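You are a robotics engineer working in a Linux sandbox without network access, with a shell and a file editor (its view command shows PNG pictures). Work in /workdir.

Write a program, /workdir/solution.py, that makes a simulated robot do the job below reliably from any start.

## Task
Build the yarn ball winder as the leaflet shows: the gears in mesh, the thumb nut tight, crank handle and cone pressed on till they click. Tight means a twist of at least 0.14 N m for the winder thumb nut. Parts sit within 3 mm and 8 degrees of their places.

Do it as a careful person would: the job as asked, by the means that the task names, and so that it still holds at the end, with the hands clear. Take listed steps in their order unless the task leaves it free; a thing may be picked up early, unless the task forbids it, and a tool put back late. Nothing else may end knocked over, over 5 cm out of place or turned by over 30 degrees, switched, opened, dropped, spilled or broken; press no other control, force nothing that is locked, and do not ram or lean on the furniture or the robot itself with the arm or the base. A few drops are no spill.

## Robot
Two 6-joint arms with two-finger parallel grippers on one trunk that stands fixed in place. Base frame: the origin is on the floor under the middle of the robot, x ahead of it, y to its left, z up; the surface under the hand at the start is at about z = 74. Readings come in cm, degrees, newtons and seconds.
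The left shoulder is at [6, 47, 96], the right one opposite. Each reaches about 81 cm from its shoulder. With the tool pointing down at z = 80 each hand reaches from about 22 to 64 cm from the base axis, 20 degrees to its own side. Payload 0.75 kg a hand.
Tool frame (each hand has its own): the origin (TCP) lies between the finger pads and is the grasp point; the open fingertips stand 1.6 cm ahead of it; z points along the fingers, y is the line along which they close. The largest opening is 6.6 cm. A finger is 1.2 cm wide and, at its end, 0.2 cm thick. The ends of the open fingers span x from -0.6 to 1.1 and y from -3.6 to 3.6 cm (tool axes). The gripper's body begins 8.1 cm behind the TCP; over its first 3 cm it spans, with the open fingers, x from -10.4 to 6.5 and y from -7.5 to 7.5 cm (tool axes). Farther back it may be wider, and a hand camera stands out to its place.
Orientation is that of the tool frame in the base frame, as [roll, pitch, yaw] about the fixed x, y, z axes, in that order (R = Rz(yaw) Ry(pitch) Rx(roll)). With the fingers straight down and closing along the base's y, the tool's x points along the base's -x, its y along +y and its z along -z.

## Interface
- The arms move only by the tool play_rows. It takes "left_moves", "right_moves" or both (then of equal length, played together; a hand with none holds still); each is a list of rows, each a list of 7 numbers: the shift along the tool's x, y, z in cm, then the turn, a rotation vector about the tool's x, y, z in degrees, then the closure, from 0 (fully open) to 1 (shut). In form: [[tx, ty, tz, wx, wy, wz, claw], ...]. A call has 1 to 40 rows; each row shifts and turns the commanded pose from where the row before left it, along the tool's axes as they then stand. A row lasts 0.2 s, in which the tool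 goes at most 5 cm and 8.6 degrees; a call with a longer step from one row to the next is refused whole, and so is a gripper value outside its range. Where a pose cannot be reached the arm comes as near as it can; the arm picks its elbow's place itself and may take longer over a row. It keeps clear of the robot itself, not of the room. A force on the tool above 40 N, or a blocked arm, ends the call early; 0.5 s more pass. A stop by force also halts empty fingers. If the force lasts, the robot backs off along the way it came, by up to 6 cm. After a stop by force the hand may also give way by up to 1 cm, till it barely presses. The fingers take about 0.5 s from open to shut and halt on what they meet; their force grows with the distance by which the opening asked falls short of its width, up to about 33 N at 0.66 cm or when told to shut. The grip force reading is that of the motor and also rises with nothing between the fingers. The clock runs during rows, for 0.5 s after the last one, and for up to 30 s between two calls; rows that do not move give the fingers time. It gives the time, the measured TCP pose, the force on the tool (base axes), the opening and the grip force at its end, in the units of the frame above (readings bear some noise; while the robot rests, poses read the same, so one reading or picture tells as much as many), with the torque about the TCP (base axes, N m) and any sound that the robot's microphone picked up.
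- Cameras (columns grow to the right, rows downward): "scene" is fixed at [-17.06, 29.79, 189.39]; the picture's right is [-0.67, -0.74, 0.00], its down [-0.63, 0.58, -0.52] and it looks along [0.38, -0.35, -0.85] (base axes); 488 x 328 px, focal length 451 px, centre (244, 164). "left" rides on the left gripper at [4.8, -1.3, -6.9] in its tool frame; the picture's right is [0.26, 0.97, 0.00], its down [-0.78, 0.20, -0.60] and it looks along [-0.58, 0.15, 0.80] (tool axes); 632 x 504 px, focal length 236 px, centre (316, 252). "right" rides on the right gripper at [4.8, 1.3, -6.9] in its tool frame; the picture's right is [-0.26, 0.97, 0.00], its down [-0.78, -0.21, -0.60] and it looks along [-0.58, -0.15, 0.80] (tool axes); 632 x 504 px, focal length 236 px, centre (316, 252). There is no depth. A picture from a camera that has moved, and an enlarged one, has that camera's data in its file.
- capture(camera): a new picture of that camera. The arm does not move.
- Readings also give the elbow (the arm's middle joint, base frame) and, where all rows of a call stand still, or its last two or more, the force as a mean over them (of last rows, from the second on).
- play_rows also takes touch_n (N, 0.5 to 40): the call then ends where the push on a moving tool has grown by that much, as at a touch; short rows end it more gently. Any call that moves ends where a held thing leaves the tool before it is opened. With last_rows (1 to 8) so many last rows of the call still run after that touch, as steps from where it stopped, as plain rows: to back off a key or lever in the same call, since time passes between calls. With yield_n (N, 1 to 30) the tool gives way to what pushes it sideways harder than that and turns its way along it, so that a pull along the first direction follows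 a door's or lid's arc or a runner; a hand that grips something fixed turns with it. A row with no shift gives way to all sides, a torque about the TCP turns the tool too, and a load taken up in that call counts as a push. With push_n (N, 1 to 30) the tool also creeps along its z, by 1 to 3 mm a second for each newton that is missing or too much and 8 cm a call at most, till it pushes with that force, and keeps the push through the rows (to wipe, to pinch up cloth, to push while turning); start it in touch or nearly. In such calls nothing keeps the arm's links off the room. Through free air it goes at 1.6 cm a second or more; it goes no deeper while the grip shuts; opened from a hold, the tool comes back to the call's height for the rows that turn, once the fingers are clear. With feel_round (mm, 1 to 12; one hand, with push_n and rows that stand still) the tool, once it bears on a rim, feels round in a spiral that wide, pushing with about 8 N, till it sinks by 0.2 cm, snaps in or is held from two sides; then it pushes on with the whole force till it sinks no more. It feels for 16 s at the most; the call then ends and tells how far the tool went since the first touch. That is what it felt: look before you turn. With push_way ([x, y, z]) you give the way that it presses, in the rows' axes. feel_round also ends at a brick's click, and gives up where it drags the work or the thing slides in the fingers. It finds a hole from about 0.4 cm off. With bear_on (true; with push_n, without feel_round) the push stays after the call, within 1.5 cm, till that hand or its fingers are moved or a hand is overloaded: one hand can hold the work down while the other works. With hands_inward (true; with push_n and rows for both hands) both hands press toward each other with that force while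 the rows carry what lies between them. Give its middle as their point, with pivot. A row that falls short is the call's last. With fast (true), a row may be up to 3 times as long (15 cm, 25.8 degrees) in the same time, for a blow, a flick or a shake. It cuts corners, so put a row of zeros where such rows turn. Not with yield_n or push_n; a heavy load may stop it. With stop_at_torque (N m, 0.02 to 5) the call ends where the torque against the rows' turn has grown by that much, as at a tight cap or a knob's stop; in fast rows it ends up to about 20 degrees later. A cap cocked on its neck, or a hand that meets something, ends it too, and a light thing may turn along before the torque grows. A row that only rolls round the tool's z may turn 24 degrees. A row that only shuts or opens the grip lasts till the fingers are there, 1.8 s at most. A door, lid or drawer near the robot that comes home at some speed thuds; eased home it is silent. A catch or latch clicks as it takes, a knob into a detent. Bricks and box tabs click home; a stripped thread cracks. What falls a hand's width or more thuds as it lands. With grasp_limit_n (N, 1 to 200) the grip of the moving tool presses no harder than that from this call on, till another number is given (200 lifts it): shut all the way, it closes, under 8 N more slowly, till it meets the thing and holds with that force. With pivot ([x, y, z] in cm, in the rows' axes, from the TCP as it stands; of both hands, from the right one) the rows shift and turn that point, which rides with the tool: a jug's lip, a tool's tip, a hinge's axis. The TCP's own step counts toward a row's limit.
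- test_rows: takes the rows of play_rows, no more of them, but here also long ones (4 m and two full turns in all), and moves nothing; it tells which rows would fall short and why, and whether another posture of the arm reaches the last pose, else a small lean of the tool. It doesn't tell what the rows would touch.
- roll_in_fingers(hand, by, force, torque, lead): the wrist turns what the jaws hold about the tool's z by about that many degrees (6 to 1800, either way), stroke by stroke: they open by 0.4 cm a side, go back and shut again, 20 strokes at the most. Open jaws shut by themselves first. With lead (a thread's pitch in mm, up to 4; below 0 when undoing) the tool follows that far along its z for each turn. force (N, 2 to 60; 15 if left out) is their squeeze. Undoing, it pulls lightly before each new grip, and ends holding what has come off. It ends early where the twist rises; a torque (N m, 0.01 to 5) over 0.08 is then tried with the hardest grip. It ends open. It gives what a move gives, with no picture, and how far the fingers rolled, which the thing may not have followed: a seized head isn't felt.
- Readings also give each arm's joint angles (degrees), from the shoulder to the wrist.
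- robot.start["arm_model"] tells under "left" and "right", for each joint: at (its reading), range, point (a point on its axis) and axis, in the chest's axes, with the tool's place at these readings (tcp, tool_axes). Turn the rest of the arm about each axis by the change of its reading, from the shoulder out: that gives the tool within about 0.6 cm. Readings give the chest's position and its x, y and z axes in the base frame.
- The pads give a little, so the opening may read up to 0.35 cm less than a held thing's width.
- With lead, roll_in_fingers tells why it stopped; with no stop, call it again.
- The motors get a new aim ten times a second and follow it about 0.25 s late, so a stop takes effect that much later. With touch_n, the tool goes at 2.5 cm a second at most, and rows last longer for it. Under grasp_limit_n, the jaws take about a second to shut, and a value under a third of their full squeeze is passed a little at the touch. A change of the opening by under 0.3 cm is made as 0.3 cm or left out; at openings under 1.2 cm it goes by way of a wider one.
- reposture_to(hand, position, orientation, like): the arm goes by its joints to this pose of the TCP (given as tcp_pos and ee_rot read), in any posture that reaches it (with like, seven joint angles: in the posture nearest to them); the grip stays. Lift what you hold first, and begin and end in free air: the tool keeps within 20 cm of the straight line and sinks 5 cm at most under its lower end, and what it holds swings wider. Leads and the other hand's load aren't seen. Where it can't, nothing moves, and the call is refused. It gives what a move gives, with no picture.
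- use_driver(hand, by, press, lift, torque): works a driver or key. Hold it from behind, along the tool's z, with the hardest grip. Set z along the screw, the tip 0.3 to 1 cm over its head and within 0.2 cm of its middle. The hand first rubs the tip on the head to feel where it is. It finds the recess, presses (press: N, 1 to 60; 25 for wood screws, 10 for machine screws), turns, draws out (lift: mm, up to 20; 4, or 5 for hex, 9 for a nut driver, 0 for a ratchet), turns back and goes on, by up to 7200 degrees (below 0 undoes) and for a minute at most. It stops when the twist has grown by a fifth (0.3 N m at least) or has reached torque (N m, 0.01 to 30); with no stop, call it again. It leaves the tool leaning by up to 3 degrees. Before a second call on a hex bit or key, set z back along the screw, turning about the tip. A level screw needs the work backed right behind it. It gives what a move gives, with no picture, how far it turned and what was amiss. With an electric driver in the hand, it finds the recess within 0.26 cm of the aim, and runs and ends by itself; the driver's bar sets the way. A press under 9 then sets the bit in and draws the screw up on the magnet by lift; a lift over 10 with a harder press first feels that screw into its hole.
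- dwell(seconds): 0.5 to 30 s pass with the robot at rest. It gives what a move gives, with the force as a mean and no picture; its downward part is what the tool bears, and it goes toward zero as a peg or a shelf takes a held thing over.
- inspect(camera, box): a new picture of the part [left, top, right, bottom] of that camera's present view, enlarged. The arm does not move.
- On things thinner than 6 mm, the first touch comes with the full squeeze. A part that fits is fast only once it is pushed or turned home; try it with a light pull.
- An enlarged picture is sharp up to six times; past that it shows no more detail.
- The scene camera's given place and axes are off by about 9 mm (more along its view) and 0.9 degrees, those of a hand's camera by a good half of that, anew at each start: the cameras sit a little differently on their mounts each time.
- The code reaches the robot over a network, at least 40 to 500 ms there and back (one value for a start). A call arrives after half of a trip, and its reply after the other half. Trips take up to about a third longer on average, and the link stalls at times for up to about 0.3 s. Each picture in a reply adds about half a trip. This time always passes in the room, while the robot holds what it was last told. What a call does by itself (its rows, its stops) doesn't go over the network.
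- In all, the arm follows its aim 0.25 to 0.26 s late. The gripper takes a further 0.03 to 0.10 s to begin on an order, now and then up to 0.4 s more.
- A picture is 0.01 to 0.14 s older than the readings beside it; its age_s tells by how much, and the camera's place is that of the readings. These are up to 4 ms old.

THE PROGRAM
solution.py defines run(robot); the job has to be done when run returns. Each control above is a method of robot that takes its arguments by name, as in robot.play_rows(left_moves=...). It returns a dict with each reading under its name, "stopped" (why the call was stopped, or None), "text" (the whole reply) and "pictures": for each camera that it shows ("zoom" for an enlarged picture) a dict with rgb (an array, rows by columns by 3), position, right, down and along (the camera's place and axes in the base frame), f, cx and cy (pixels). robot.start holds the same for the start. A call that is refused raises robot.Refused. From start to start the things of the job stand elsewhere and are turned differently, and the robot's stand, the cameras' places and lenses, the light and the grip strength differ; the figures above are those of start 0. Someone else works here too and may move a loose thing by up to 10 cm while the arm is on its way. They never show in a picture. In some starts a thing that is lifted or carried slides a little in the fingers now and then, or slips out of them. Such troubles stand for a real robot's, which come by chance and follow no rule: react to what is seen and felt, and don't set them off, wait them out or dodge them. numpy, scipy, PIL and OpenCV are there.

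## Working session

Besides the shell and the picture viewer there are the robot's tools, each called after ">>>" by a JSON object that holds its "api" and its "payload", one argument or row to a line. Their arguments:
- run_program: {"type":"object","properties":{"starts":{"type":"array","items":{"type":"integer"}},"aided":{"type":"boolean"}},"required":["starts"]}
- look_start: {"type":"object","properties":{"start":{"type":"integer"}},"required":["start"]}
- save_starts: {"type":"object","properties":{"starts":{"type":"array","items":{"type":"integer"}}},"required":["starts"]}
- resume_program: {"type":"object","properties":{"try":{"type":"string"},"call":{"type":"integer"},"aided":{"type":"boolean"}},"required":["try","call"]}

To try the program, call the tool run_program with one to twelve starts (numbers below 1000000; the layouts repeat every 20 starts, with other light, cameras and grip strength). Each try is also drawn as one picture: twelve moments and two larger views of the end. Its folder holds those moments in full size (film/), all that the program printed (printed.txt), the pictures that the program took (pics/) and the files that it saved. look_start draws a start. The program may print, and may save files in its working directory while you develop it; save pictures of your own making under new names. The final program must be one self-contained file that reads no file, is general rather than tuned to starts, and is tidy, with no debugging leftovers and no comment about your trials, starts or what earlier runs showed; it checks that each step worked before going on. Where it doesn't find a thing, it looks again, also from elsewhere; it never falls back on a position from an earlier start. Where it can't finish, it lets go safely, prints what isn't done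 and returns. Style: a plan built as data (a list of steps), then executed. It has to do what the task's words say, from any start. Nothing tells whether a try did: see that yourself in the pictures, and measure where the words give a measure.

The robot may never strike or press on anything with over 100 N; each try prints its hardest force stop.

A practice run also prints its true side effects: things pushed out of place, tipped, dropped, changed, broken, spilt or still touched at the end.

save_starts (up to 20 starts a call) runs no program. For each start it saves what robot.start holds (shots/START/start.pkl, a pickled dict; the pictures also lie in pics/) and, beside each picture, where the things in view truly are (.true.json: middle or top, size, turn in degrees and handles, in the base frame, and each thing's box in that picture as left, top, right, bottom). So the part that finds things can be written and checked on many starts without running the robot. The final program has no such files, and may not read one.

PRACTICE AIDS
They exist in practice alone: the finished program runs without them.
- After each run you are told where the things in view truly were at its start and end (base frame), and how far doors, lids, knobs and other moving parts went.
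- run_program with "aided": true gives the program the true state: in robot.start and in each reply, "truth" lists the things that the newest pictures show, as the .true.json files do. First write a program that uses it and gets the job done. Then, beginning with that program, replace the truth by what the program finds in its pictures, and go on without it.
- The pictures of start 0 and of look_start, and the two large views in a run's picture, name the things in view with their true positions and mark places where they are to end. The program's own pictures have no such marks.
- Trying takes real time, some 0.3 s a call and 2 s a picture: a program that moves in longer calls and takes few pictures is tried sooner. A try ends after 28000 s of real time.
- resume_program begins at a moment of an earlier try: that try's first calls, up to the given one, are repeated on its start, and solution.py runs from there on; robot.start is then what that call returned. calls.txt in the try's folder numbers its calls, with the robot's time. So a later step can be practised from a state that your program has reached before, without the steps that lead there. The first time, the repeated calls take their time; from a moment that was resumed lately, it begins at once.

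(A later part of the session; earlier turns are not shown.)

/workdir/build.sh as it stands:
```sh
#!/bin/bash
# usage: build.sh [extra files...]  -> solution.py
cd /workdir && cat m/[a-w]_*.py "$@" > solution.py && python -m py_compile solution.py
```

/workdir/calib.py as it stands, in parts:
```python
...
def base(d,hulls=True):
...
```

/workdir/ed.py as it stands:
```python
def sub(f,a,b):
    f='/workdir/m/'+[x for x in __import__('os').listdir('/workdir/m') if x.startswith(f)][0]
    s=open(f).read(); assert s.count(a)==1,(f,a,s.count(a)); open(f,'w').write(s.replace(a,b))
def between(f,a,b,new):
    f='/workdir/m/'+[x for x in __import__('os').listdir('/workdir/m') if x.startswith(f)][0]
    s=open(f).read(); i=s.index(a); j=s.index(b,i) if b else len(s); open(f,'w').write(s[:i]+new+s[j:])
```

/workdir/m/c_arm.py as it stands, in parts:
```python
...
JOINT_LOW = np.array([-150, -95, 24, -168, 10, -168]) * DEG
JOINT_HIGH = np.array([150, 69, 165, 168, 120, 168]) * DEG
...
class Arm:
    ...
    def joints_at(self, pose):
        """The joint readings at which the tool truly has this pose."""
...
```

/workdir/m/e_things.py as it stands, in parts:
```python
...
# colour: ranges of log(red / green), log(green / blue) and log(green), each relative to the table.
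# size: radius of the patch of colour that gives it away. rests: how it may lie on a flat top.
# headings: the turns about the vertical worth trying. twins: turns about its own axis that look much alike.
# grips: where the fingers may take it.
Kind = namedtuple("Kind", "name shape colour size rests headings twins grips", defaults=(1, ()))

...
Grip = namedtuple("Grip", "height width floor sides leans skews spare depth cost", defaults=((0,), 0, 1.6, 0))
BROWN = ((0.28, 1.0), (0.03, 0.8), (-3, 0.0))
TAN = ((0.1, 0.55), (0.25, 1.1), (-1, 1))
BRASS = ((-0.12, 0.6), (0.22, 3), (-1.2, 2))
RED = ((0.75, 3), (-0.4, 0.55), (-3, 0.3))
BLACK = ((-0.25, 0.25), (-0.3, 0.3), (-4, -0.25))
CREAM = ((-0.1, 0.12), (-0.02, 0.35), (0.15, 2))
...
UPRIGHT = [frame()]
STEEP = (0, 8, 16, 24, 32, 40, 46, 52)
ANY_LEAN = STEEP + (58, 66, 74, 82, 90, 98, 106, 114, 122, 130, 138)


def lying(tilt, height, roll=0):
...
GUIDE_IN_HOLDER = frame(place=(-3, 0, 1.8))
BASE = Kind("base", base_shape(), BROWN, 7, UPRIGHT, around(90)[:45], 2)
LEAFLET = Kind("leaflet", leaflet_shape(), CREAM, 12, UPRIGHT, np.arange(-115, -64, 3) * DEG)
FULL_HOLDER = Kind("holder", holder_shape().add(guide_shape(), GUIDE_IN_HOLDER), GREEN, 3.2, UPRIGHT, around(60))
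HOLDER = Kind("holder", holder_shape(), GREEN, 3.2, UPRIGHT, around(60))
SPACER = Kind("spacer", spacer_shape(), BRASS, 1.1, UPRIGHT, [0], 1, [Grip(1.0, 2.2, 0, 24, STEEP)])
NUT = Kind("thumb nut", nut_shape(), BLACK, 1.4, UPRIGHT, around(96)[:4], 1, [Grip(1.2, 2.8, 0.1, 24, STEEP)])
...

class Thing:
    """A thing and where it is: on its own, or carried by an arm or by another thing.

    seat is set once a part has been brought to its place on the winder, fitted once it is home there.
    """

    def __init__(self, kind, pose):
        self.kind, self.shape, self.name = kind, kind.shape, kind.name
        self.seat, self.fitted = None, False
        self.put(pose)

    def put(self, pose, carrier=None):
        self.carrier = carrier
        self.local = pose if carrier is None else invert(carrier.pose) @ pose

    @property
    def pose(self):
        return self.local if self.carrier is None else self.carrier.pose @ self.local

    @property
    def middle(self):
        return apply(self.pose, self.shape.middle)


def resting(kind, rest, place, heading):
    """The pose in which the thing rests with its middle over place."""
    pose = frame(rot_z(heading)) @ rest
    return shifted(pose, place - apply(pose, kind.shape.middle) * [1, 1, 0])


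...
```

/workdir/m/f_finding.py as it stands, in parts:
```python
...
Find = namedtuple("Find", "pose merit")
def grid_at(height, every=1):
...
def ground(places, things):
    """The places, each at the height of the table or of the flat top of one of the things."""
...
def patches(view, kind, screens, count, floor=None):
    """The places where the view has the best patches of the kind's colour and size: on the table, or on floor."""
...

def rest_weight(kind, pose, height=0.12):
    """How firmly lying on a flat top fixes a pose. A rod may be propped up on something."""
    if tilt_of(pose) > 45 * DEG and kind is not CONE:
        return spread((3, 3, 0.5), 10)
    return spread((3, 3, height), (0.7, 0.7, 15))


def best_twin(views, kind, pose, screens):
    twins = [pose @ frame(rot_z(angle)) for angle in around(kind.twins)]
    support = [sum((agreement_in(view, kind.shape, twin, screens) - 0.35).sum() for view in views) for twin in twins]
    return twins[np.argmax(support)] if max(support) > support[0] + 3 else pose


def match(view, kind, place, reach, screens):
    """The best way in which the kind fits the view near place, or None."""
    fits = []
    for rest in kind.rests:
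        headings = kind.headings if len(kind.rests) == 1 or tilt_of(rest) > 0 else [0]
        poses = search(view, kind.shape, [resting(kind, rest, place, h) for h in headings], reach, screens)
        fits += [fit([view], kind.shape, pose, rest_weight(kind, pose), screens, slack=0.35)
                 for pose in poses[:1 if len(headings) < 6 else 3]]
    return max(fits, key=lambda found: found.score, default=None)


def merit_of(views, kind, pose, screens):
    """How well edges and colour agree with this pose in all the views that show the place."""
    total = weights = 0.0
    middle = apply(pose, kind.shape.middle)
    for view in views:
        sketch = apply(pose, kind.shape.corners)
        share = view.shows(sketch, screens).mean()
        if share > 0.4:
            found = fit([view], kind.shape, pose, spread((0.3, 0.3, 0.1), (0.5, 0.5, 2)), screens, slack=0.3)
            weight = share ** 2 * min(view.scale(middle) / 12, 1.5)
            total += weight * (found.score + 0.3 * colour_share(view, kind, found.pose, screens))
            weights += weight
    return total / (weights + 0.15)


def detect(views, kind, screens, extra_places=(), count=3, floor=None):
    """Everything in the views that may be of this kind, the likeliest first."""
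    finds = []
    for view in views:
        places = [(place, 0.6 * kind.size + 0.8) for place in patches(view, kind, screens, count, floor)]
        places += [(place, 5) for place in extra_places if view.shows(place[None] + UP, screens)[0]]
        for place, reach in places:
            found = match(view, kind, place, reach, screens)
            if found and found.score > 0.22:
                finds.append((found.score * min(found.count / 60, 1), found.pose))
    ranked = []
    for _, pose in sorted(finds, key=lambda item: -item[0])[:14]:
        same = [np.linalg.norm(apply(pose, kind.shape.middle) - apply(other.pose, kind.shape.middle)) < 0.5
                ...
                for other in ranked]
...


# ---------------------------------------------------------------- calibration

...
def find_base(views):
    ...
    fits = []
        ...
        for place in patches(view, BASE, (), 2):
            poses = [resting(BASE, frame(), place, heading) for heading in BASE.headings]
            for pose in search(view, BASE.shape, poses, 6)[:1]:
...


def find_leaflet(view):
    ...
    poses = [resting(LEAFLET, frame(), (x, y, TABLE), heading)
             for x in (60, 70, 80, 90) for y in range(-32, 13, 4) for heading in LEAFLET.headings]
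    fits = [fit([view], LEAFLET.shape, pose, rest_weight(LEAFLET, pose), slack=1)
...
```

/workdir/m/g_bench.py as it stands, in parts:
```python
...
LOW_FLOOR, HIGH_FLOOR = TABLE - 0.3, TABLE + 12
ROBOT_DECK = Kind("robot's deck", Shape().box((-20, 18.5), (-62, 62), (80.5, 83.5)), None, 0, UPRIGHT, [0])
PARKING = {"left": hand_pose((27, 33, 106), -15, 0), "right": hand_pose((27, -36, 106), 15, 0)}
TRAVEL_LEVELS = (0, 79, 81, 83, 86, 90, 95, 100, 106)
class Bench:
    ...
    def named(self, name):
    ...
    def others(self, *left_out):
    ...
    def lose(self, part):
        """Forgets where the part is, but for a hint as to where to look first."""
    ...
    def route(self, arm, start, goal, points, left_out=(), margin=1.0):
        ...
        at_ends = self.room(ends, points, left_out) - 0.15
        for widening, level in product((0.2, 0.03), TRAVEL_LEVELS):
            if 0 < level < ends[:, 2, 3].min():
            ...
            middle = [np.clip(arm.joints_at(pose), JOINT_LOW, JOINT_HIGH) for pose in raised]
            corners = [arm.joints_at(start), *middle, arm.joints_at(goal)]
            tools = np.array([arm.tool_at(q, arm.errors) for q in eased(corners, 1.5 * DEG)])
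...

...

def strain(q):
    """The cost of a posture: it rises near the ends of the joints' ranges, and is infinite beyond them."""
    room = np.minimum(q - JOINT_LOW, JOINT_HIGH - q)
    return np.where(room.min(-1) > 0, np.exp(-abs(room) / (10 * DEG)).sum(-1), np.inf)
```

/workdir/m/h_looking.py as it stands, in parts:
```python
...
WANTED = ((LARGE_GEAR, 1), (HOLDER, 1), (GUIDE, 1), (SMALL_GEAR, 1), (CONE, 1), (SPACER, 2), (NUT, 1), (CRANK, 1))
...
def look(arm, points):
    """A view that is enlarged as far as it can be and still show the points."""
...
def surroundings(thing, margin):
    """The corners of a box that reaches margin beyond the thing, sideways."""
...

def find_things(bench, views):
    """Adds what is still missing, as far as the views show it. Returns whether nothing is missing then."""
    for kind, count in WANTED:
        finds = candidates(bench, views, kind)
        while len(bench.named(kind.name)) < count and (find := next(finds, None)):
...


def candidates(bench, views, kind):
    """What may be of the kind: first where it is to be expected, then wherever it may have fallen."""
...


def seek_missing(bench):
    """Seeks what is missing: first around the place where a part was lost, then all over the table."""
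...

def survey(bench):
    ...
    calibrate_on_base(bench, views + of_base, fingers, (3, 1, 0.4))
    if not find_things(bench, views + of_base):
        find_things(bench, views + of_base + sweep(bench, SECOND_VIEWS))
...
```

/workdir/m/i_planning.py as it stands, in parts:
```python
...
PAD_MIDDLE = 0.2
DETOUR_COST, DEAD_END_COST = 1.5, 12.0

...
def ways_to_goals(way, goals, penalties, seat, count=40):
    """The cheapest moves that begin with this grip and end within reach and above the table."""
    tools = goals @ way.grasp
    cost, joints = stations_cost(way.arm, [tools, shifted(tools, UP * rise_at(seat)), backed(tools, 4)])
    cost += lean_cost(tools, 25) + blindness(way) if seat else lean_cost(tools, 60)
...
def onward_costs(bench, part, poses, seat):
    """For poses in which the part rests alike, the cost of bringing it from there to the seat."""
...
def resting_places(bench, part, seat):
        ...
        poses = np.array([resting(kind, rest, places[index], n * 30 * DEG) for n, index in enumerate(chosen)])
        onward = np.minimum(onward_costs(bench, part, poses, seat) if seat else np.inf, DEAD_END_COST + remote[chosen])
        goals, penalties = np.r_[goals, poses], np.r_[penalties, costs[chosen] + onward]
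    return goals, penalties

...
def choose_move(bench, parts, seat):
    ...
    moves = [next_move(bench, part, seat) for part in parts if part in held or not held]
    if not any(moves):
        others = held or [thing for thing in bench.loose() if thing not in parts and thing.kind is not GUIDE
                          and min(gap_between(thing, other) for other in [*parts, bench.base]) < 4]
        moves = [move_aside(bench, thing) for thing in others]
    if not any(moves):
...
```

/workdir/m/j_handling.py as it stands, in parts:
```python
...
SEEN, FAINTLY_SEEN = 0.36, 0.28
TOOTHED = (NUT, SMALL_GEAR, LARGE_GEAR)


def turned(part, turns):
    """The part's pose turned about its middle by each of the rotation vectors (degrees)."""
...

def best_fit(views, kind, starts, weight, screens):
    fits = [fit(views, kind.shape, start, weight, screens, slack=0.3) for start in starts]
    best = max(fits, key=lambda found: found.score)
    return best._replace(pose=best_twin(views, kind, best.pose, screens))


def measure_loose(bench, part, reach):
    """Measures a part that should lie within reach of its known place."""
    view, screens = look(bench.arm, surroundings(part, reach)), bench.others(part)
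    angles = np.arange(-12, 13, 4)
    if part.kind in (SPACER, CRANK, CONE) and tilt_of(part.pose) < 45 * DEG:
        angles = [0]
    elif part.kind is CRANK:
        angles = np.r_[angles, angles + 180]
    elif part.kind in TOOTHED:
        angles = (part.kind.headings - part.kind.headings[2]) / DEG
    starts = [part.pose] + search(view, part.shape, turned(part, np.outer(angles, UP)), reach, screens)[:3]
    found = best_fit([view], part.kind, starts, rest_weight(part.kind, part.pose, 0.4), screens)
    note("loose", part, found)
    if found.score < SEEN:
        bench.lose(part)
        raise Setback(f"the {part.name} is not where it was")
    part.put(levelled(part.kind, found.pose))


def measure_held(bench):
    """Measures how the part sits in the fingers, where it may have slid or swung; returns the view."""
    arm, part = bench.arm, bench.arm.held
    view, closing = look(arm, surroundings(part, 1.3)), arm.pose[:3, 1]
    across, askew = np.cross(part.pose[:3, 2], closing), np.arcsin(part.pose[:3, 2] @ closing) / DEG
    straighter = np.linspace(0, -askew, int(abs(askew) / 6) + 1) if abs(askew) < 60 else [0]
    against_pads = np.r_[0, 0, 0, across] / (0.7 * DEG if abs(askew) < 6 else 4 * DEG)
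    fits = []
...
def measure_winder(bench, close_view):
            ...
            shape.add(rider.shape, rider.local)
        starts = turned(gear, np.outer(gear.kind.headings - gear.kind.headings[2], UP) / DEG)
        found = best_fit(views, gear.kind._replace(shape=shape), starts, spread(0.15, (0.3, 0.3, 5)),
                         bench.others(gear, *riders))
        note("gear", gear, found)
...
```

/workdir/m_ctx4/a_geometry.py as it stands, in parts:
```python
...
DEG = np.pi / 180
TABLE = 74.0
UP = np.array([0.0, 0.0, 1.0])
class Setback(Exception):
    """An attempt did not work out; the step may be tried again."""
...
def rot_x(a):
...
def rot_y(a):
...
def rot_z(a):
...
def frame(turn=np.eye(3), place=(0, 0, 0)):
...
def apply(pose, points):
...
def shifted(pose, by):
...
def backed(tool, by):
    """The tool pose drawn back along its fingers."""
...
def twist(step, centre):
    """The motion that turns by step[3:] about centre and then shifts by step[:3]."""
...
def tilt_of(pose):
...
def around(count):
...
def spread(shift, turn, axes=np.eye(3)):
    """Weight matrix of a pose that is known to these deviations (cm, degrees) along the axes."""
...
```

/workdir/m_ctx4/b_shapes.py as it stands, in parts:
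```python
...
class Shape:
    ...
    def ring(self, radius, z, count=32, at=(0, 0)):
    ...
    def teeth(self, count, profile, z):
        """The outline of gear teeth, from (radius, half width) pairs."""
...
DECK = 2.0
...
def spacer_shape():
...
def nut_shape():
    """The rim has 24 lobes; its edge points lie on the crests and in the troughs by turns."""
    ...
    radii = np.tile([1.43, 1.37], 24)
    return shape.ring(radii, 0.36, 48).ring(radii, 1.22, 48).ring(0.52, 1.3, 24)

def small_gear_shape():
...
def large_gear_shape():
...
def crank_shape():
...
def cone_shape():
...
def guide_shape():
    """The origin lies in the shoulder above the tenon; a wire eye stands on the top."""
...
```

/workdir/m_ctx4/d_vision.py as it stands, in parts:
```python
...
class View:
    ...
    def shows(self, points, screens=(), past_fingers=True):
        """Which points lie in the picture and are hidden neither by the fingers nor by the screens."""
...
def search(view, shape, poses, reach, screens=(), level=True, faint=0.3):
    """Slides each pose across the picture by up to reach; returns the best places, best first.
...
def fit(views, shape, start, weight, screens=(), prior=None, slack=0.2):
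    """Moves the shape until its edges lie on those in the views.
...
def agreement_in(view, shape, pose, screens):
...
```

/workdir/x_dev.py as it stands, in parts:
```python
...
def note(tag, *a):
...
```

```bash
cd /workdir && cat m/l_steps.py m/w_plan.py; cat x_dev.py x_main.py mkres.py; ls; cat t30.py t21.py t31.py t32.py dv3.py
```

```text
# ---------------------------------------------------------------- the steps

def make_room(bench):
    """Moves aside the parts that lie on the base, or that the growing winder would touch or shut in."""
    for _ in range(10):
        if bench.lost:
            seek_missing(bench)
        move = clearing_move(bench, [step.arguments for step in PLAN if step.arguments])
        if move is None:
            return
        perform(bench, move)


def confirm(bench, part):
    """Counts the part as fitted if it is seen to be all the way down."""
    if height_over_seat(bench, part) > 0.3:
        raise Setback(f"the {part.name} stands too high")
    put_on_seat(bench, part, 0)
    part.fitted = True


def slide_on(bench, kind, seat):
    part = put_on(bench, kind, seat)
    put_on_seat(bench, part, 0)
    part.fitted = True


def screw_on(bench, kind, seat):
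    nut = put_on(bench, kind, seat)
    screw_down(bench, nut)
    confirm(bench, nut)


def press_on(bench, kind, seat):
    part = put_on(bench, kind, seat)
    if not has_clicked(bench):
        press_home(bench, part)
    confirm(bench, part)


def clear_hands(bench):
    """Puts down whatever is still held, and takes both hands away."""
    arm, part = bench.arm, bench.arm.held
    if part:
        move = move_aside(bench, part)
        if move:
            set_down(bench, move)
        else:
            drop = TABLE - apply(part.pose, part.shape.corners)[:, 2].min()
            arm.glide(shifted(arm.pose, drop * UP), step=0.3)
            let_go(arm, arm.opening + 1)
            withdraw(bench)
    bench.travel(arm, PARKING[arm.side])


# ---------------------------------------------------------------- the plan

Step = namedtuple("Step", "title action arguments", defaults=((),))

PLAN = [
    Step("find the base and the parts", survey),
    Step("make room around the base", make_room),
    Step("spacer on the plain axle", slide_on, (SPACER, Seat(BASE, (*PLAIN_AXLE, DECK), 4.17, any_turn))),
    Step("spacer on the threaded axle", slide_on, (SPACER, Seat(BASE, (*THREADED_AXLE, DECK), 5.1, any_turn))),
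    Step("large gear on the threaded axle", slide_on,
         (LARGE_GEAR, Seat(BASE, (*THREADED_AXLE, DECK + 1), 4.1, pin_outwards))),
    Step("small gear on the plain axle, in mesh", slide_on,
         (SMALL_GEAR, Seat(BASE, (*PLAIN_AXLE, DECK + 1), 3.17, in_mesh))),
    Step("thumb nut screwed on tight", screw_on,
         (NUT, Seat(BASE, (*THREADED_AXLE, DECK + 3.87), 1.23, any_turn, catch=0.83, lean=0))),
    Step("crank handle pressed on to the large gear's pin", press_on,
         (CRANK, Seat(LARGE_GEAR, (*CRANK_PIN, 1.2), 2.2, any_turn, catch=0.12))),
    Step("cone pressed on to the small gear", press_on,
         (CONE, Seat(SMALL_GEAR, (0, 0, 2.15), 1.85, any_turn, catch=0.2))),
    Step("yarn guide in its slot", slide_on, (GUIDE, Seat(BASE, (*MORTISE, DECK), 1.6, either_way))),
]
LAST_STEP = Step("hands clear", clear_hands)
TRIES = 8


def carry_out(bench, step, after_setback=False):
    """Does the step, trying again after each setback; returns whether it got done."""
    for _ in range(TRIES):
        try:
            if after_setback:
                recover(bench)
            step.action(bench, *step.arguments)
            return True
        except (Setback, bench.robot.Refused, np.linalg.LinAlgError) as setback:
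            print(f"{step.title}: {setback}")
            note("SETBACK", str(setback)[:150])
            after_setback = True
    return False


def run(robot):
    bench = Bench(robot)
    left = list(PLAN)
    while left and carry_out(bench, left[0]):
        left.pop(0)
    if not carry_out(bench, LAST_STEP, after_setback=bool(left)):
        left.append(LAST_STEP)
    print("Not done: " + "; ".join(step.title for step in left) if left else "The winder is built.")


# ================= development only
import pickle, time, traceback, base64, zlib
LOG = []
SEATS = [step.arguments for step in PLAN if step.arguments]
np.set_printoptions(precision=2, suppress=True, linewidth=200)
_View_init = View.__init__
TRUTH = {}
def _view_init(self, arm, picture):
    _View_init(self, arm, picture)
    if not getattr(arm.robot, 'is_dev', False): return
    self.number = len(LOG)
    rgb = np.asarray(picture['rgb']).clip(0, 255).astype(np.uint8)
    LOG.append(dict(side=arm.side, joints=arm.joints, opening=arm.opening, errors=arm.errors, f=picture['f'], cx=picture['cx'], cy=picture['cy'], call=arm.robot.calls,
                    rgb=cv2.imencode('.jpg', rgb, [1, 95, cv2.IMWRITE_JPEG_SAMPLING_FACTOR, cv2.IMWRITE_JPEG_SAMPLING_FACTOR_444])[1],
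                    state=state_of(BENCH[0]) if BENCH else None, truth=arm.robot.truth))
View.__init__ = _view_init
BENCH = []
KINDS = {k: v for k, v in globals().items() if isinstance(v, Kind)}
def state_of(bench):
    ids = {id(t): i for i, t in enumerate(bench.things)}; ids.update({id(a): a.side for a in bench.arms}); ids[id(None)] = None
    return dict(things=[dict(kind=[k for k, v in KINDS.items() if v is t.kind][0], local=t.local, pose=t.pose, fitted=t.fitted, seat=[i for i, (k, s) in enumerate(SEATS) if s is t.seat], carrier=ids.get(id(t.carrier))) for t in bench.things], home=bench.home, floor=bench.floor, arm=bench.arms.index(bench.arm),
                arms=[dict({k: getattr(a, k) for k in ('errors', 'falling', 'claw', 'order', 'given_mount', 'shoulder', 'joints', 'opening')}, lag=a.lag.copy(), held=ids.get(id(a.held))) for a in bench.arms])
def restore(bench, st, offline=False):
    bench.things = [Thing(KINDS[t['kind']], t['local']) for t in st['things']]
    arms = {a.side: a for a in bench.arms}
    for th, t in zip(bench.things, st['things']):
        th.fitted = t['fitted']; th.seat = SEATS[t['seat'][0]][1] if t.get('seat') else None; c = t['carrier']
        th.carrier = None if c is None else arms[c] if isinstance(c, str) else bench.things[c]
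    bench.arm = bench.arms[st.get('arm', 0)]; bench.home = st['home']; bench.floor = st['floor']; bench.base = (bench.named('base') or [None])[0]
    for a, d in zip(bench.arms, st['arms']):
        for k, v in d.items():
            if offline or k not in ('joints', 'opening'): setattr(a, k, v)
        a.held = None if d['held'] is None else bench.things[d['held']]
class DevRobot:
    is_dev = True
    def __init__(self, robot, calls=0):
        self.r = robot; self.start = robot.start; self.Refused = robot.Refused; self.calls = calls; self.truth = robot.start.get('truth'); self.trace = []
    def __getattr__(self, name):
        f = getattr(self.r, name)
        def call(**kw):
            self.calls += 1
            r = f(**kw)
            if r.get('truth'): self.truth = [t for t in r['truth'] if 'size' in t]
            if name not in ('inspect', 'capture'): self.trace.append((self.calls, name, kw, {k: v for k, v in r.items() if k not in ('pictures', 'truth')}))
            return r
        return call
STATES = {}
def mark(bench, name):
    STATES[name] = (bench.robot.calls, state_of(bench))
def dump(bench):
    pickle.dump(dict(views=LOG, states=STATES, trace=bench.robot.trace, lens={s: {k: (v if k != 'rgb' else np.shape(v)) for k, v in bench.robot.start['pictures'][s].items()} for s in ('left', 'right')}), open('log.pkl', 'wb')); open('notes.txt', 'w').write('\n'.join(NOTES))
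def note(tag, *a):
    out = []
    for x in a:
        if isinstance(x, Thing): th = x; out.append(x.name)
        elif isinstance(x, Fit):
            d = difference(x.pose, th.pose, th.middle); out.append(f"s{x.score:.2f} n{x.count} d{d[:3]} {np.round(d[3:]/DEG,1)}")
        elif isinstance(x, float): out.append(f"{x:.2f}")
        else: out.append(str(np.round(x, 2)) if isinstance(x, (np.ndarray, list)) else str(x))
    b = BENCH[0] if BENCH else None
    if VERBOSE[0]: print(f"c{b.robot.calls if b else 0} v{len(LOG)-1} {tag}", *out)
    NOTES.append(f"c{b.robot.calls if b else 0} v{len(LOG)-1} {tag} " + ' '.join(out))
VERBOSE = [True]; NOTES = []
def begin(robot):
    """A bench, restored from the embedded state if there is one."""
    st = globals().get('RESUME')
    if st is None:
        bench = Bench(DevRobot(robot)); BENCH.append(bench); return bench
    st = pickle.loads(zlib.decompress(base64.b64decode(st)))
    dev = DevRobot(robot, st['calls']); dev.start = dict(robot.start, pictures={s: dict(p, rgb=np.zeros(p['rgb'], np.uint8)) for s, p in st['lens'].items()})
    if 'left_tcp_pos' not in dev.start: dev.start = dict(robot.dwell(seconds=0.5), pictures=dev.start['pictures']); dev.calls += 1
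    bench = Bench(dev); BENCH.append(bench); restore(bench, st['state']); return bench

def run(robot):
    bench = begin(robot); VERBOSE[0] = False
    first = globals().get('FIRST', 0); t0 = time.time(); left = list(PLAN[first:globals().get('UNTIL', 99)])
    import io, contextlib
    out = io.StringIO()
    try:
        with contextlib.redirect_stdout(out):
            while left:
                mark(bench, f"s{PLAN.index(left[0])}"); note("STEP", left[0].title)
                if not carry_out(bench, left[0], after_setback=bool(globals().get('SETBACK')) and left[0] is PLAN[first]): break
                left.pop(0)
            mark(bench, 'end')
            carry_out(bench, LAST_STEP, after_setback=bool(left))
    except Exception:
        traceback.print_exc(file=__import__('sys').stdout, limit=-3)
    print(out.getvalue()[:600], 'LEFT', len(left), 'calls', bench.robot.calls, 'views', len(LOG), 'cpu', round(time.process_time()))
    dump(bench)
# usage: mkres.py run mark -> x_state.py
import sys,pickle,glob,zlib,base64
d=sorted(glob.glob(f'/workdir/runs/{sys.argv[1]}*/log.pkl'))[-1]; L=pickle.load(open(d,'rb'))
if len(sys.argv)<3: print({k:v[0] for k,v in L['states'].items()}); sys.exit()
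m=sys.argv[2]
calls,state=(L['views'][int(m[1:])]['call'],L['views'][int(m[1:])]['state']) if m[0]=='v' else L['states'][m]
open('x_state.py','w').write("\nRESUME = %r\n"%base64.b64encode(zlib.compress(pickle.dumps(dict(calls=calls,state=state,lens=L['lens'])))).decode())
print(d.split('/')[-2],'call',calls)
__pycache__
armfit.py
base1.pkl
base2.pkl
build.sh
cal.pkl
calib.py
dv.py
dv2.py
dv3.py
ed.py
fing.pkl
m
m_ctx4
map.py
mkres.py
mont.py
nt.sh
parts0.py
pics
runs
shots
solution.py
src
start0
t1.py
t10.py
t11.py
t12.py
t13.py
t14.py
t15.py
t16.py
t17.py
t18.py
t2.py
t20.py
t21.py
t22.py
t22b.py
t23.py
t24.py
t25.py
t25b.py
t25c.py
t26.py
t27.py
t28.py
t3.py
t30.py
t31.py
t32.py
t4.py
t5.py
t6.py
t7.py
t8.py
t9.py
tab.py
tq.py
tr.py
v
worlds.pkl
x_dev.py
x_main.py
x_run1.py
x_run2.py
x_run3.py
x_run4.py
x_run5.py
x_run6.py
x_run7.py
x_run8.py
x_run9.py
x_state.py
x_survey.py
from dv3 import *
L=load('024_start0'); b=bench_at(L['views'][33]['state']); BENCH.append(b); b.robot.calls=0
views=[view_at(L,i,b)[1] for i in (32,33)]
t=time.time(); print(find_things(b,views),time.time()-t)
# offline planning test
args=__import__('sys').argv[1:]; __name__='x'; exec(open('/workdir/dv3.py').read())
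W=pickle.load(open('worlds.pkl','rb'))
def world(s,seed=0):
    b=bench_at(W[s]); cr=b.named(CRANK.name)[0]
    for t in(cr,b.named('cone')[0]):
        t.put(settled(t.kind,t.pose))
    return b
def tell(m):
    p=m.part; sk=abs((p.pose@m.grasp)[:3,1]@p.pose[:3,2])>.2
    return f"{m.arm.side[0].upper()}{'~'*int(sk)+'='*(m.width>4.5)}{lean_of(p.pose@m.grasp):.0f}/{lean_of(m.goal@m.grasp):.0f}"+(f"({m.cost:.1f})" if m.seat else '^' if tilt_of(m.goal)<1 else '_')
def think(b):
    out=[]
    for k in range(4):
        m=clearing_move(b,SEATS)
        if not m: break
        out.append('['+m.part.name[:6]+tell(m)+']'); m.part.put(m.goal)
    for kind,seat in SEATS:
        o=kind.name[:3]+':'
        for k in range(4):
            parts=[p for p in b.loose() if p.kind is kind]
            try: m=choose_move(b,parts,seat)
            except Setback: o+='FAIL'; p=parts[0]; p.put(seated_poses(b,seat)[0]); p.fitted=True; break
            o+=('' if m.part in parts else '{'+m.part.name[:3]+'}')+tell(m); m.part.put(m.goal)
            if m.seat: m.part.fitted=True; break
        else: o+='LOOP'; p=parts[0]; p.put(seated_poses(b,seat)[0]); p.fitted=True
        out.append(o)
    return ' '.join(out)
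if args:
  for s in eval(args[0]):
    t0=time.time(); print(s,think(world(s)),f'{time.time()-t0:.0f}s',flush=True)
from dv3 import *
def diag(b,part):
    for gap,_ in FINGER_GAPS:
        for g in grips_on(b,part,gap):
            picks=part.pose@g.grasp
            stations = [picks, shifted(picks, UP * lift_of(part))] + [backed(picks, by) for by in STAND_OFFS]
            c=stations_cost(g.arm,stations)[0]; ok=np.isfinite(c)
            if not ok.any(): print(gap,g.arm.side,g.width,len(c),'unreachable'); continue
            rooms=np.array([b.room(t[ok],hand_points(g.opening)) for t in stations]); k=rooms.min(0).argmax()
            who=[t.name for t in b.things if min(b.room(s[ok][k:k+1],hand_points(g.opening),b.others(t)) for s in stations)<0]
            print(gap,g.arm.side,g.width,len(c),ok.sum(),'best room',rooms[:,k],'lean',round(lean_of(picks[ok][k])),who)
if __name__=='__main__':
  for run,st in (('026_start2','s7'),('026_start9','s1')):
    L=load(run); b=bench_at(L['states'][st][1]); part=b.loose(CRANK)[0]; print(run,part.middle,part.pose[:3,2],b.base.middle); diag(b,part)
  L=load('026_start4'); b=bench_at(L['views'][171]['state']); part=b.arm.held
  _,v=view_at(L,171,b); 
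  b.robot.calls=0
  pass
  import dv3; dv3.look=lambda arm,pts: v
  measure_held(b)
  way=ways_to_take(b,part,1.3)[0]; seat=SEATS[-1][1]
  for g in seated_poses(b,seat):
      tool=g@way.grasp
      for t in (tool,shifted(tool,UP*rise_at(seat)),backed(tool,4)): print(np.degrees(joints_for(way.arm.shoulder,t)-way.arm.errors[:6]),b.room(t[None],hand_points(3.2),[part]))
  goals,pen=resting_places(b,part,seat); print(len(goals),np.sort(pen)[[0,10,100,-1]])
  ms=ways_to_goals(way,goals,pen,None); print(len(ms),[(round(m.cost,1),round(placing_cost(b,m),1),bool(has_route(b,m))) for m in ms[:40:5]])
from dv3 import *
def crops(run,name,idx,st,half=5,cols=6):
    L=load(run); b=bench_at(L['states'][st][1] if isinstance(st,str) else L['views'][st]['state']); part=[t for t in b.named(name) if not t.fitted][0]; ims=[]
    for i in idx:
        _,v=view_at(L,i,b)
        if not v.shows(part.middle[None])[0]: continue
        c=v.pixels(part.middle); r=int(half*v.scale(part.middle)); k=130/r
        img=overlay(v,[part],k); c=(c*k).astype(int); img=np.pad(img,((130,130),(130,130),(0,0)))[c[1]:c[1]+260,c[0]:c[0]+260].copy()
        cv2.putText(img,str(i),(4,16),0,.5,(255,255,0),1); ims.append(img)
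    mont(ims[:12],cols,1)
if __name__=='__main__': crops('026_start9','crank handle',list(range(0,24,1))+[110,112],'s1')
import glob,pickle,sys,time,copy
exec(''.join(open(f).read() for f in sorted(glob.glob('/workdir/m/[a-w]_*.py')))+open('/workdir/x_dev.py').read())
from dv import mont
def load(run): return pickle.load(open(sorted(glob.glob(f'/workdir/runs/{run}*/log.pkl'))[-1],'rb'))
class Fake:
    class Refused(Exception): pass
    def __init__(s,lens=None):
        s.start=pickle.load(open('/workdir/shots/0/start.pkl','rb'))
def bench_at(st):
    b=Bench(Fake()); restore(b,st,True); return b
def view_at(L,i,bench=None):
    p=L['views'][i]; b=bench or bench_at(p['state']); a=[a for a in b.arms if a.side==p['side']][0]
    a.joints,a.opening=p['joints'],p['opening']
    v=View(a,dict(rgb=cv2.imdecode(p['rgb'],1),f=p['f'],cx=p['cx'],cy=p['cy'])); v.number=i; return b,v
def overlay(v,things,k=1,screens=None):
    img=cv2.resize(v.rgb,None,fx=k,fy=k,interpolation=cv2.INTER_CUBIC)
    for t in things:
        if len(t.shape.points)+len(t.shape.flanks)==0: continue
        for u in v.edges(t.shape,t.pose,[o for o in (things if screens is None else screens) if o is not t])[1]: cv2.circle(img,tuple((((u*k)-.5)*16).astype(int)),14,(0,255,0),-1,cv2.LINE_AA,4)
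    cv2.putText(img,str(getattr(v,'number','')),(4,22),0,.7,(255,255,0),2)
    return img
def show(run,idx,cols=3,scale=.66,later=0,plain=False):
    L=load(run); ims=[]
    for i in idx:
        i%=len(L['views']); st=L['views'][min(i+later,len(L['views'])-1)]['state'] if later<99 else list(L['states'].values())[-1][1]
        b,v=view_at(L,i,bench_at(st)); ims.append(overlay(v,[] if plain else b.things))
    mont(ims,cols,scale)
if __name__=='__main__':
    show(sys.argv[1],eval(sys.argv[2]),*map(eval,sys.argv[3:]))
```

```bash
cd /workdir && cp -r m m_ctx5 && ls -ld --time-style=full-iso runs/02[456]* | awk '{print $6,$7,$9}' && cat > e1.py <<'EOF'
from ed import *
sub('w_','catch=0.83, lean=0','catch=0.83, lean=6')
# ---- shapes
sub('b_','''    return shape.ring(radii, 0.36, 48).ring(radii, 1.22, 48).ring(0.52, 1.3, 24)''',
'''    return shape.ring(radii, 0.36, 48).ring(radii, 1.22, 48).ring(0.52, 1.3, 24).ring(0.87, 0, 24).ring(0.62, 0, 20)''')
# ---- kinds
sub('e_','''# size: radius of the patch of colour that gives it away. rests: how it may lie on a flat top.
# headings: the turns about the vertical worth trying. twins: turns about its own axis that look much alike.
# grips: where the fingers may take it.
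Kind = namedtuple("Kind", "name shape colour size rests headings twins grips", defaults=(1, ()))''',
'''# size: radius of the patch of colour that gives it away. rests: how it may lie on a flat top, the likeliest first.
# spins: the turns about its own axis that are worth trying. twins: how many such turns look much alike.
# grips: where the fingers may take it.
Kind = namedtuple("Kind", "name shape colour size rests spins twins grips", defaults=([0], 1, ()))''')
between('e_','SPACER = Kind','\n\nclass Thing','''SPACER = Kind("spacer", spacer_shape(), BRASS, 1.1, [frame(), lying(90, 1.1)], grips=[Grip(1.0, 2.2, 0, 24, ANY_LEAN)])
NUT = Kind("thumb nut", nut_shape(), BLACK, 1.4, [frame(), lying(90, 1.42), lying(180, 1.3)], around(96)[:4],
           grips=[Grip(1.2, 2.8, 0.1, 24, ANY_LEAN), Grip(0.36, 2.8, -9, 24, FROM_BELOW, cost=2)])
SMALL_GEAR = Kind("small gear", small_gear_shape(), RED, 2.8, UPRIGHT, around(70)[:5],
                  grips=[Grip(2.15, 3.2, 1.0, 28, STEEP)])
LARGE_GEAR = Kind("large gear", large_gear_shape(), TAN, 6.3, UPRIGHT, around(128)[:4], 32,
                  grips=[Grip(2.4, 3.0, 1.05, 32, STEEP)])
CRANK = Kind("crank handle", crank_shape(), BROWN, 1.4, [lying(87.3, 0.79), frame()],
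             grips=[Grip(3.75, 1.92, 0, 48, ANY_LEAN), Grip(2.45, 4.9, -9, 2, ANY_LEAN, skews=(90,), cost=4),
                    Grip(3.3, 1.8, 0, 2, ANY_LEAN, skews=(-48, -36, -24, 24, 36, 48), spare=2.2, cost=8)])
CONE = Kind("cone", cone_shape(), CREAM, 3.2, [lying(102, 3.42), frame()], grips=[Grip(6.2, 3.42, 0, 36, ANY_LEAN)])
GUIDE = Kind("yarn guide", guide_shape(), TAN, 1.8,
             [lying(90, 0.8 + 0.2 * (n % 2), 90 * n) for n in range(4)] + [lying(0, 1.6)], around(12)[:6],
             grips=[Grip(3.4, 1.9, 0, 4, ANY_LEAN), Grip(4.8, 1.9, 0, 4, ANY_LEAN, cost=0.5),
                    Grip(6.3, 1.9, 0, 4, ANY_LEAN, cost=1), Grip(6.3, 1.9, 0, 4, ANY_LEAN, depth=0.5, cost=2)])
TOOTHED = (NUT, SMALL_GEAR, LARGE_GEAR)
''')
sub('e_','''122, 130, 138)
''','''122, 130, 138)
FROM_BELOW = tuple(180 - lean for lean in STEEP)
''')
between('e_','def resting(',None,'''def resting(kind, rest, place, heading=0.0):
    """The pose in which the thing rests with its middle over place."""
    pose = frame(rot_z(heading)) @ rest
    return shifted(pose, place - apply(pose, kind.shape.middle) * [1, 1, 0])


def attitudes(kind, rest):
    """The poses in this rest that are worth trying."""
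    return [frame(rot_z(heading)) @ rest for heading in (kind.spins if abs(rest[2, 2]) > 0.99 else around(48))]


def slants(kind):
    """Poses at a slant that are worth trying, as when the thing has fallen against another."""
    step, most = (6, 43) if kind is LARGE_GEAR else (12, 61) if kind is SMALL_GEAR else (15, 166)
    poses = [frame(rot_z(heading) @ rot_y(tilt * DEG) @ rot_z(spin - heading * (kind in TOOTHED)))
             for tilt in range(step, most, step) for heading in around(int(360 / step * np.sin(tilt * DEG)) + 1)
             for spin in (kind.spins if kind is not NUT else [0])]
    return [shifted(pose, -apply(pose, kind.shape.corners)[:, 2].min() * UP) for pose in poses]


def levelled(kind, pose):
    """The same pose of a smooth round thing, but rolled so that its y axis is level. A spacer has no wrong end."""
    if kind is SPACER and pose[2, 2] < 0:
        pose = pose @ frame(rot_x(np.pi), UP)
    if kind not in (SPACER, CRANK, CONE) or tilt_of(pose) < 45 * DEG:
        return pose
    return frame(rot_z(np.arctan2(pose[1, 2], pose[0, 2])) @ rot_y(tilt_of(pose)), pose[:3, 3])


def rest_near(kind, pose, height=None):
    """The pose of resting, at that height if one is given, that is very near this pose; or None."""
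    middle = apply(pose, kind.shape.middle)
    for rest in kind.rests:
        spin = 0 if kind is GUIDE else np.arctan2(pose[2, 1], pose[2, 0]) - np.arctan2(rest[2, 1], rest[2, 0])
        up = pose[:3, :3] @ rot_z(spin) @ rest[2, :3]
        rise = 0 if height is None else height + apply(rest, kind.shape.middle)[2] - middle[2]
        if up[2] > np.cos(8 * DEG) and abs(rise) < 0.7:
            return twist(np.r_[rise * UP, np.cross(up, UP)], middle) @ pose
    return None


def settled(kind, pose):
    """The measured pose, put to rest on the table or on the base if it is very near that."""
    rests = [rest_near(kind, levelled(kind, pose), height) for height in (TABLE, TABLE + DECK)]
    return next((rest for rest in rests if rest is not None), levelled(kind, pose))
''')
# ---- finding
between('f_','def rest_weight','def merit_of','''def rest_weight(kind, pose, height=0.12):
    """How firmly lying on a flat top fixes a pose. A rod may well be propped up on something."""
    if rest_near(kind, pose) is None or (kind in (CRANK, GUIDE) and tilt_of(pose) > 45 * DEG):
        return spread((3, 3, 0.5), 10)
    return spread((3, 3, height), (0.7, 0.7, 15))


def surfaced(view, kind, pose):
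    """The pose, drawn towards the camera as far as it takes to get the thing out of the table."""
    sight = view.eye - apply(pose, kind.shape.middle)
    return shifted(pose, sight / sight[2] * max(TABLE - 0.3 - apply(pose, kind.shape.corners)[:, 2].min(), 0))


def best_twin(views, kind, pose, screens, loyalty=0):
    """Of the turns that look alike, the one that the views support best; with loyalty, the nearer count more."""
    twins, steps = [pose @ frame(rot_z(angle)) for angle in around(kind.twins)], np.arange(kind.twins)
    support = [sum((agreement_in(view, kind.shape, twin, screens) - 0.35).sum() for view in views) for twin in twins]
    return twins[np.argmax(support - loyalty * np.minimum(steps, kind.twins - steps).clip(0, 3))]


def matches(view, kind, families, place, reach, screens):
    """For each family of poses, the best way in which one of them fits the view near place."""
    for family in families:
        poses = search(view, kind.shape, [resting(kind, pose, place) for pose in family], reach, screens)
        fits = [fit([view], kind.shape, pose, rest_weight(kind, pose), screens, slack=0.35)
                for pose in poses[:1 if len(family) < 6 else 3]]
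        yield from sorted(fits, key=lambda found: -found.score)[:1]


''')
between('f_','def detect','# ---------------------------------------------------------------- calibration','''def detect(views, kind, families, screens, extra_places=(), count=3, floor=None):
    """Everything in the views that may be of this kind, in a pose of one of the families; the likeliest first."""
    finds = []
    for view in views:
        places = [(place, 0.6 * kind.size + 0.8) for place in patches(view, kind, screens, count, floor)]
        places += [(place, 5) for place in extra_places if view.shows(place[None] + UP, screens)[0]]
        finds += [(found.score * min(found.count / 60, 1), surfaced(view, kind, found.pose)) for place, reach in places
                  for found in matches(view, kind, families, place, reach, screens) if found.score > 0.22]
    ranked = []
    for _, pose in sorted(finds, key=lambda item: -item[0])[:14]:
        same = [np.linalg.norm(apply(pose, kind.shape.middle) - apply(other.pose, kind.shape.middle)) < 0.5
                and pose[:3, 2] @ other.pose[:3, 2] > 0.98 and (kind.twins > 1 or pose[:3, 0] @ other.pose[:3, 0] > 0.98)
                for other in ranked]
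        if not any(same):
            pose = best_twin(views, kind, pose, screens)
            ranked.append(Find(pose, merit_of(views, kind, pose, screens)))
    ranked.sort(key=lambda find: -find.merit)
    return sorted([propped(views, kind, find, screens) for find in ranked[:3]] + ranked[3:], key=lambda find: -find.merit)


def propped(views, kind, find, screens):
    """The find; or, if all the views together clearly say so, the same at another slant and height."""
    showing = [view for view in views if view.shows(apply(find.pose, kind.shape.corners), screens).mean() > 0.4]
    if len(showing) < 2 or not kind.grips:
        return find
    pose = find.pose
    for slack in (0.7, 0.3):
        pose = fit(showing, kind.shape, pose, spread(1, 15), screens, slack=slack).pose
    pose = surfaced(showing[0], kind, pose)
    merit = merit_of(views, kind, pose, screens)
    return Find(pose, merit) if merit > find.merit + 0.06 else find


''')
sub('f_','''[resting(BASE, frame(), place, heading) for heading in BASE.headings]''','''[resting(BASE, frame(), place, heading) for heading in BASE.spins]''')
sub('f_','for heading in LEAFLET.headings','for heading in LEAFLET.spins')
sub('g_','None, 0, UPRIGHT, [0])','None, 0, UPRIGHT)')
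between('g_','        for widening, level in product','            corners = [arm','''        for back, widening, level in product((0, 8), (0.2, 0.03), TRAVEL_LEVELS):
            if 0 < level < ends[:, 2, 3].min():
                continue
            drawn_back = backed(start, back)
            raised = [shifted(pose, UP * max(level - pose[2, 3], 0)) for pose in (drawn_back, goal)]
            middle = [np.clip(arm.joints_at(pose), JOINT_LOW, JOINT_HIGH) for pose in (drawn_back, *raised)]
''')
between('g_','def strain',None,'''def strain(q):
    """The cost of a posture: it rises near the ends of the joints' ranges, and is infinite beyond them."""
    room = np.minimum(q - JOINT_LOW, JOINT_HIGH - q).clip(-DEG) / DEG
    return np.where(room.min(-1) > -1, (np.exp(-room / 10) + 8 * np.exp(-room / 1.5)).sum(-1), np.inf)
''')
# ---- looking
sub('h_','''def find_things(bench, views):
    """Adds what is still missing, as far as the views show it. Returns whether nothing is missing then."""
    for kind, count in WANTED:
        finds = candidates(bench, views, kind)''','''def find_things(bench, views, disturbed=True):
    """Adds what is still missing, as far as the views show it. Returns whether nothing is missing then."""
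    for kind, count in WANTED:
        finds = candidates(bench, views, kind, disturbed)''')
between('h_','def candidates','def seek_missing','''def candidates(bench, views, kind, disturbed):
    """What may be of the kind: first where and how it is to be expected, then however it may have fallen."""
    screens, families = bench.things, [attitudes(kind, rest) for rest in kind.rests]
    if kind is HOLDER:
        yield from detect(views, FULL_HOLDER, families, screens)
    for holder in bench.named(HOLDER.name) if kind is GUIDE else ():
        yield Find(holder.pose @ GUIDE_IN_HOLDER, merit_of(views, kind, holder.pose @ GUIDE_IN_HOLDER, screens))
    tops = [apply(bench.base.pose, (x, 0, DECK)) for x in (-9, 0, 9)]
    yield from detect(views, kind, families if disturbed else families[:1], screens, tops * (kind.colour == BASE.colour))
    tops += [apply(gear.pose, (x, 0, 1)) for gear in bench.named(LARGE_GEAR.name) for x in (-4, 4)]
    floor = ground(grid_at(TABLE), screens)
    yield from detect(views, kind, families, screens, tops, 5, floor)
    if kind.grips and disturbed:
        yield from detect(views, kind, [slants(kind)], screens, tops * (kind.colour == BASE.colour), 2, floor)


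''')
sub('h_','if not find_things(bench, views + of_base):','if not find_things(bench, views + of_base, disturbed=False):')
# ---- planning
sub('i_','''    tools = goals @ way.grasp
''','''    if not seat and way.part.kind not in (GUIDE, LARGE_GEAR):
        goals = goals @ frame(rot_z(-np.arctan2(way.grasp[1, 2], way.grasp[0, 2])))
    tools = goals @ way.grasp
''')
sub('i_','''        onward = np.minimum(onward_costs(bench, part, poses, seat) if seat else np.inf, DEAD_END_COST + remote[chosen])
        goals, penalties = np.r_[goals, poses], np.r_[penalties, costs[chosen] + onward]
''','''        dead_end = DEAD_END_COST + remote[chosen] + TILT_COST * tilt_of(rest)
        onward = np.minimum(onward_costs(bench, part, poses, seat) if seat else np.inf, dead_end)
        shaky = SHAKY_COST * (kind is GUIDE and tilt_of(rest) < DEG)
        goals, penalties = np.r_[goals, poses], np.r_[penalties, costs[chosen] + onward + shaky]
''')
sub('i_','DETOUR_COST, DEAD_END_COST = 1.5, 12.0','DETOUR_COST, DEAD_END_COST, TILT_COST, SHAKY_COST = 1.5, 12.0, 2.5, 5.0')
sub('i_','''    if not any(moves):
        raise Setback(f"there is no way''','''    if not any(moves):
        for part in parts if not held else ():
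            bench.lose(part)
        raise Setback(f"there is no way''')
# ---- handling
sub('j_','''TOOTHED = (NUT, SMALL_GEAR, LARGE_GEAR)
''','')
between('j_','def best_fit','def measure_held','''def best_fit(views, kind, starts, weight, screens):
    """The best fit from any of the starts; one that is reversed from the first has to be clearly better."""
    fits = [fit(views, kind.shape, start, weight, screens, slack=0.3) for start in starts]
    best = max(fits, key=lambda found: found.score + 0.04 * found.pose[:3, 2] @ starts[0][:3, 2])
    return best._replace(pose=best_twin(views, kind, best.pose, screens, loyalty=3))


def spun(kind, pose):
    """The pose, turned about its own axis over the pitch of the thing's teeth."""
    return [pose @ frame(rot_z(spin - kind.spins[2])) for spin in kind.spins] if kind in TOOTHED else [pose]


def measure_loose(bench, part, reach):
    """Measures a part that should lie within reach of its known place. One that looks alike from both ends
    is tried both ways round."""
    kind, view, screens = part.kind, look(bench.arm, surroundings(part, reach)), bench.others(part)
    lies = abs(part.pose[2, 2]) < 0.7
    headings = range(-12, 13, 4) if lies or kind is GUIDE else [0]
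    poses = [pose for other in turned(part, np.outer(headings, UP)) for pose in spun(kind, other)]
    starts = [part.pose] + search(view, part.shape, poses, reach, screens)[:3]
    if kind is NUT or (kind is CRANK and lies):
        end_for_end = twist(np.r_[0, 0, 0, np.pi, 0, 0], part.shape.middle)
        starts += search(view, part.shape, [pose @ end_for_end for pose in poses], reach, screens)[:2]
    found = best_fit([view], kind, starts, rest_weight(kind, part.pose, 0.4), screens)
    note("loose", part, found)
    if found.score < SEEN:
        bench.lose(part)
        raise Setback(f"the {part.name} is not where it was")
    part.put(levelled(kind, surfaced(view, kind, found.pose)))


''')
sub('j_','''        starts = turned(gear, np.outer(gear.kind.headings - gear.kind.headings[2], UP) / DEG)
        found = best_fit(views, gear.kind._replace(shape=shape), starts, spread(0.15, (0.3, 0.3, 5)),
                         bench.others(gear, *riders))''','''        found = best_fit(views, gear.kind._replace(shape=shape), spun(gear.kind, gear.pose),
                         spread(0.15, (0.3, 0.3, 5)), bench.others(gear, *riders))''')
EOF
python e1.py && grep -n "headings" m/*.py; ./build.sh x_dev.py x_main.py; cat nt.sh; ./nt.sh 026_start12 nut | tail -30
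```

```text
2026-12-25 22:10:50.022335192 runs/024_start0
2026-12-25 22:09:56.466332933 runs/024_start1
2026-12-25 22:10:35.566334582 runs/024_start8
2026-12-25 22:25:42.642372841 runs/025_start8
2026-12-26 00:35:44.854701926 runs/026_start12
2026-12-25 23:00:54.982461936 runs/026_start2
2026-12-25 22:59:50.870459232 runs/026_start3
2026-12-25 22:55:26.242448070 runs/026_start4
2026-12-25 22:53:55.170444229 runs/026_start5
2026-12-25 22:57:33.338453431 runs/026_start7
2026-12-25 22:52:11.634439862 runs/026_start8
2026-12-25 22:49:36.430433316 runs/026_start9
m/j_handling.py:35:    headings = range(-12, 13, 4) if lies or kind is GUIDE else [0]
m/j_handling.py:36:    poses = [pose for other in turned(part, np.outer(headings, UP)) for pose in spun(kind, other)]
#!/bin/bash
# nt.sh run from to  -> notes of a stretch
grep -v " gear \(large\|small\)\| base base" /workdir/runs/$1*/notes.txt | sed -n "/STEP $2/,/STEP ${3:-zzz}/p" | sed 's/  */ /g;s/\[ /[/g;s/ \]/]/g' | cut -c1-${4:-130}
```

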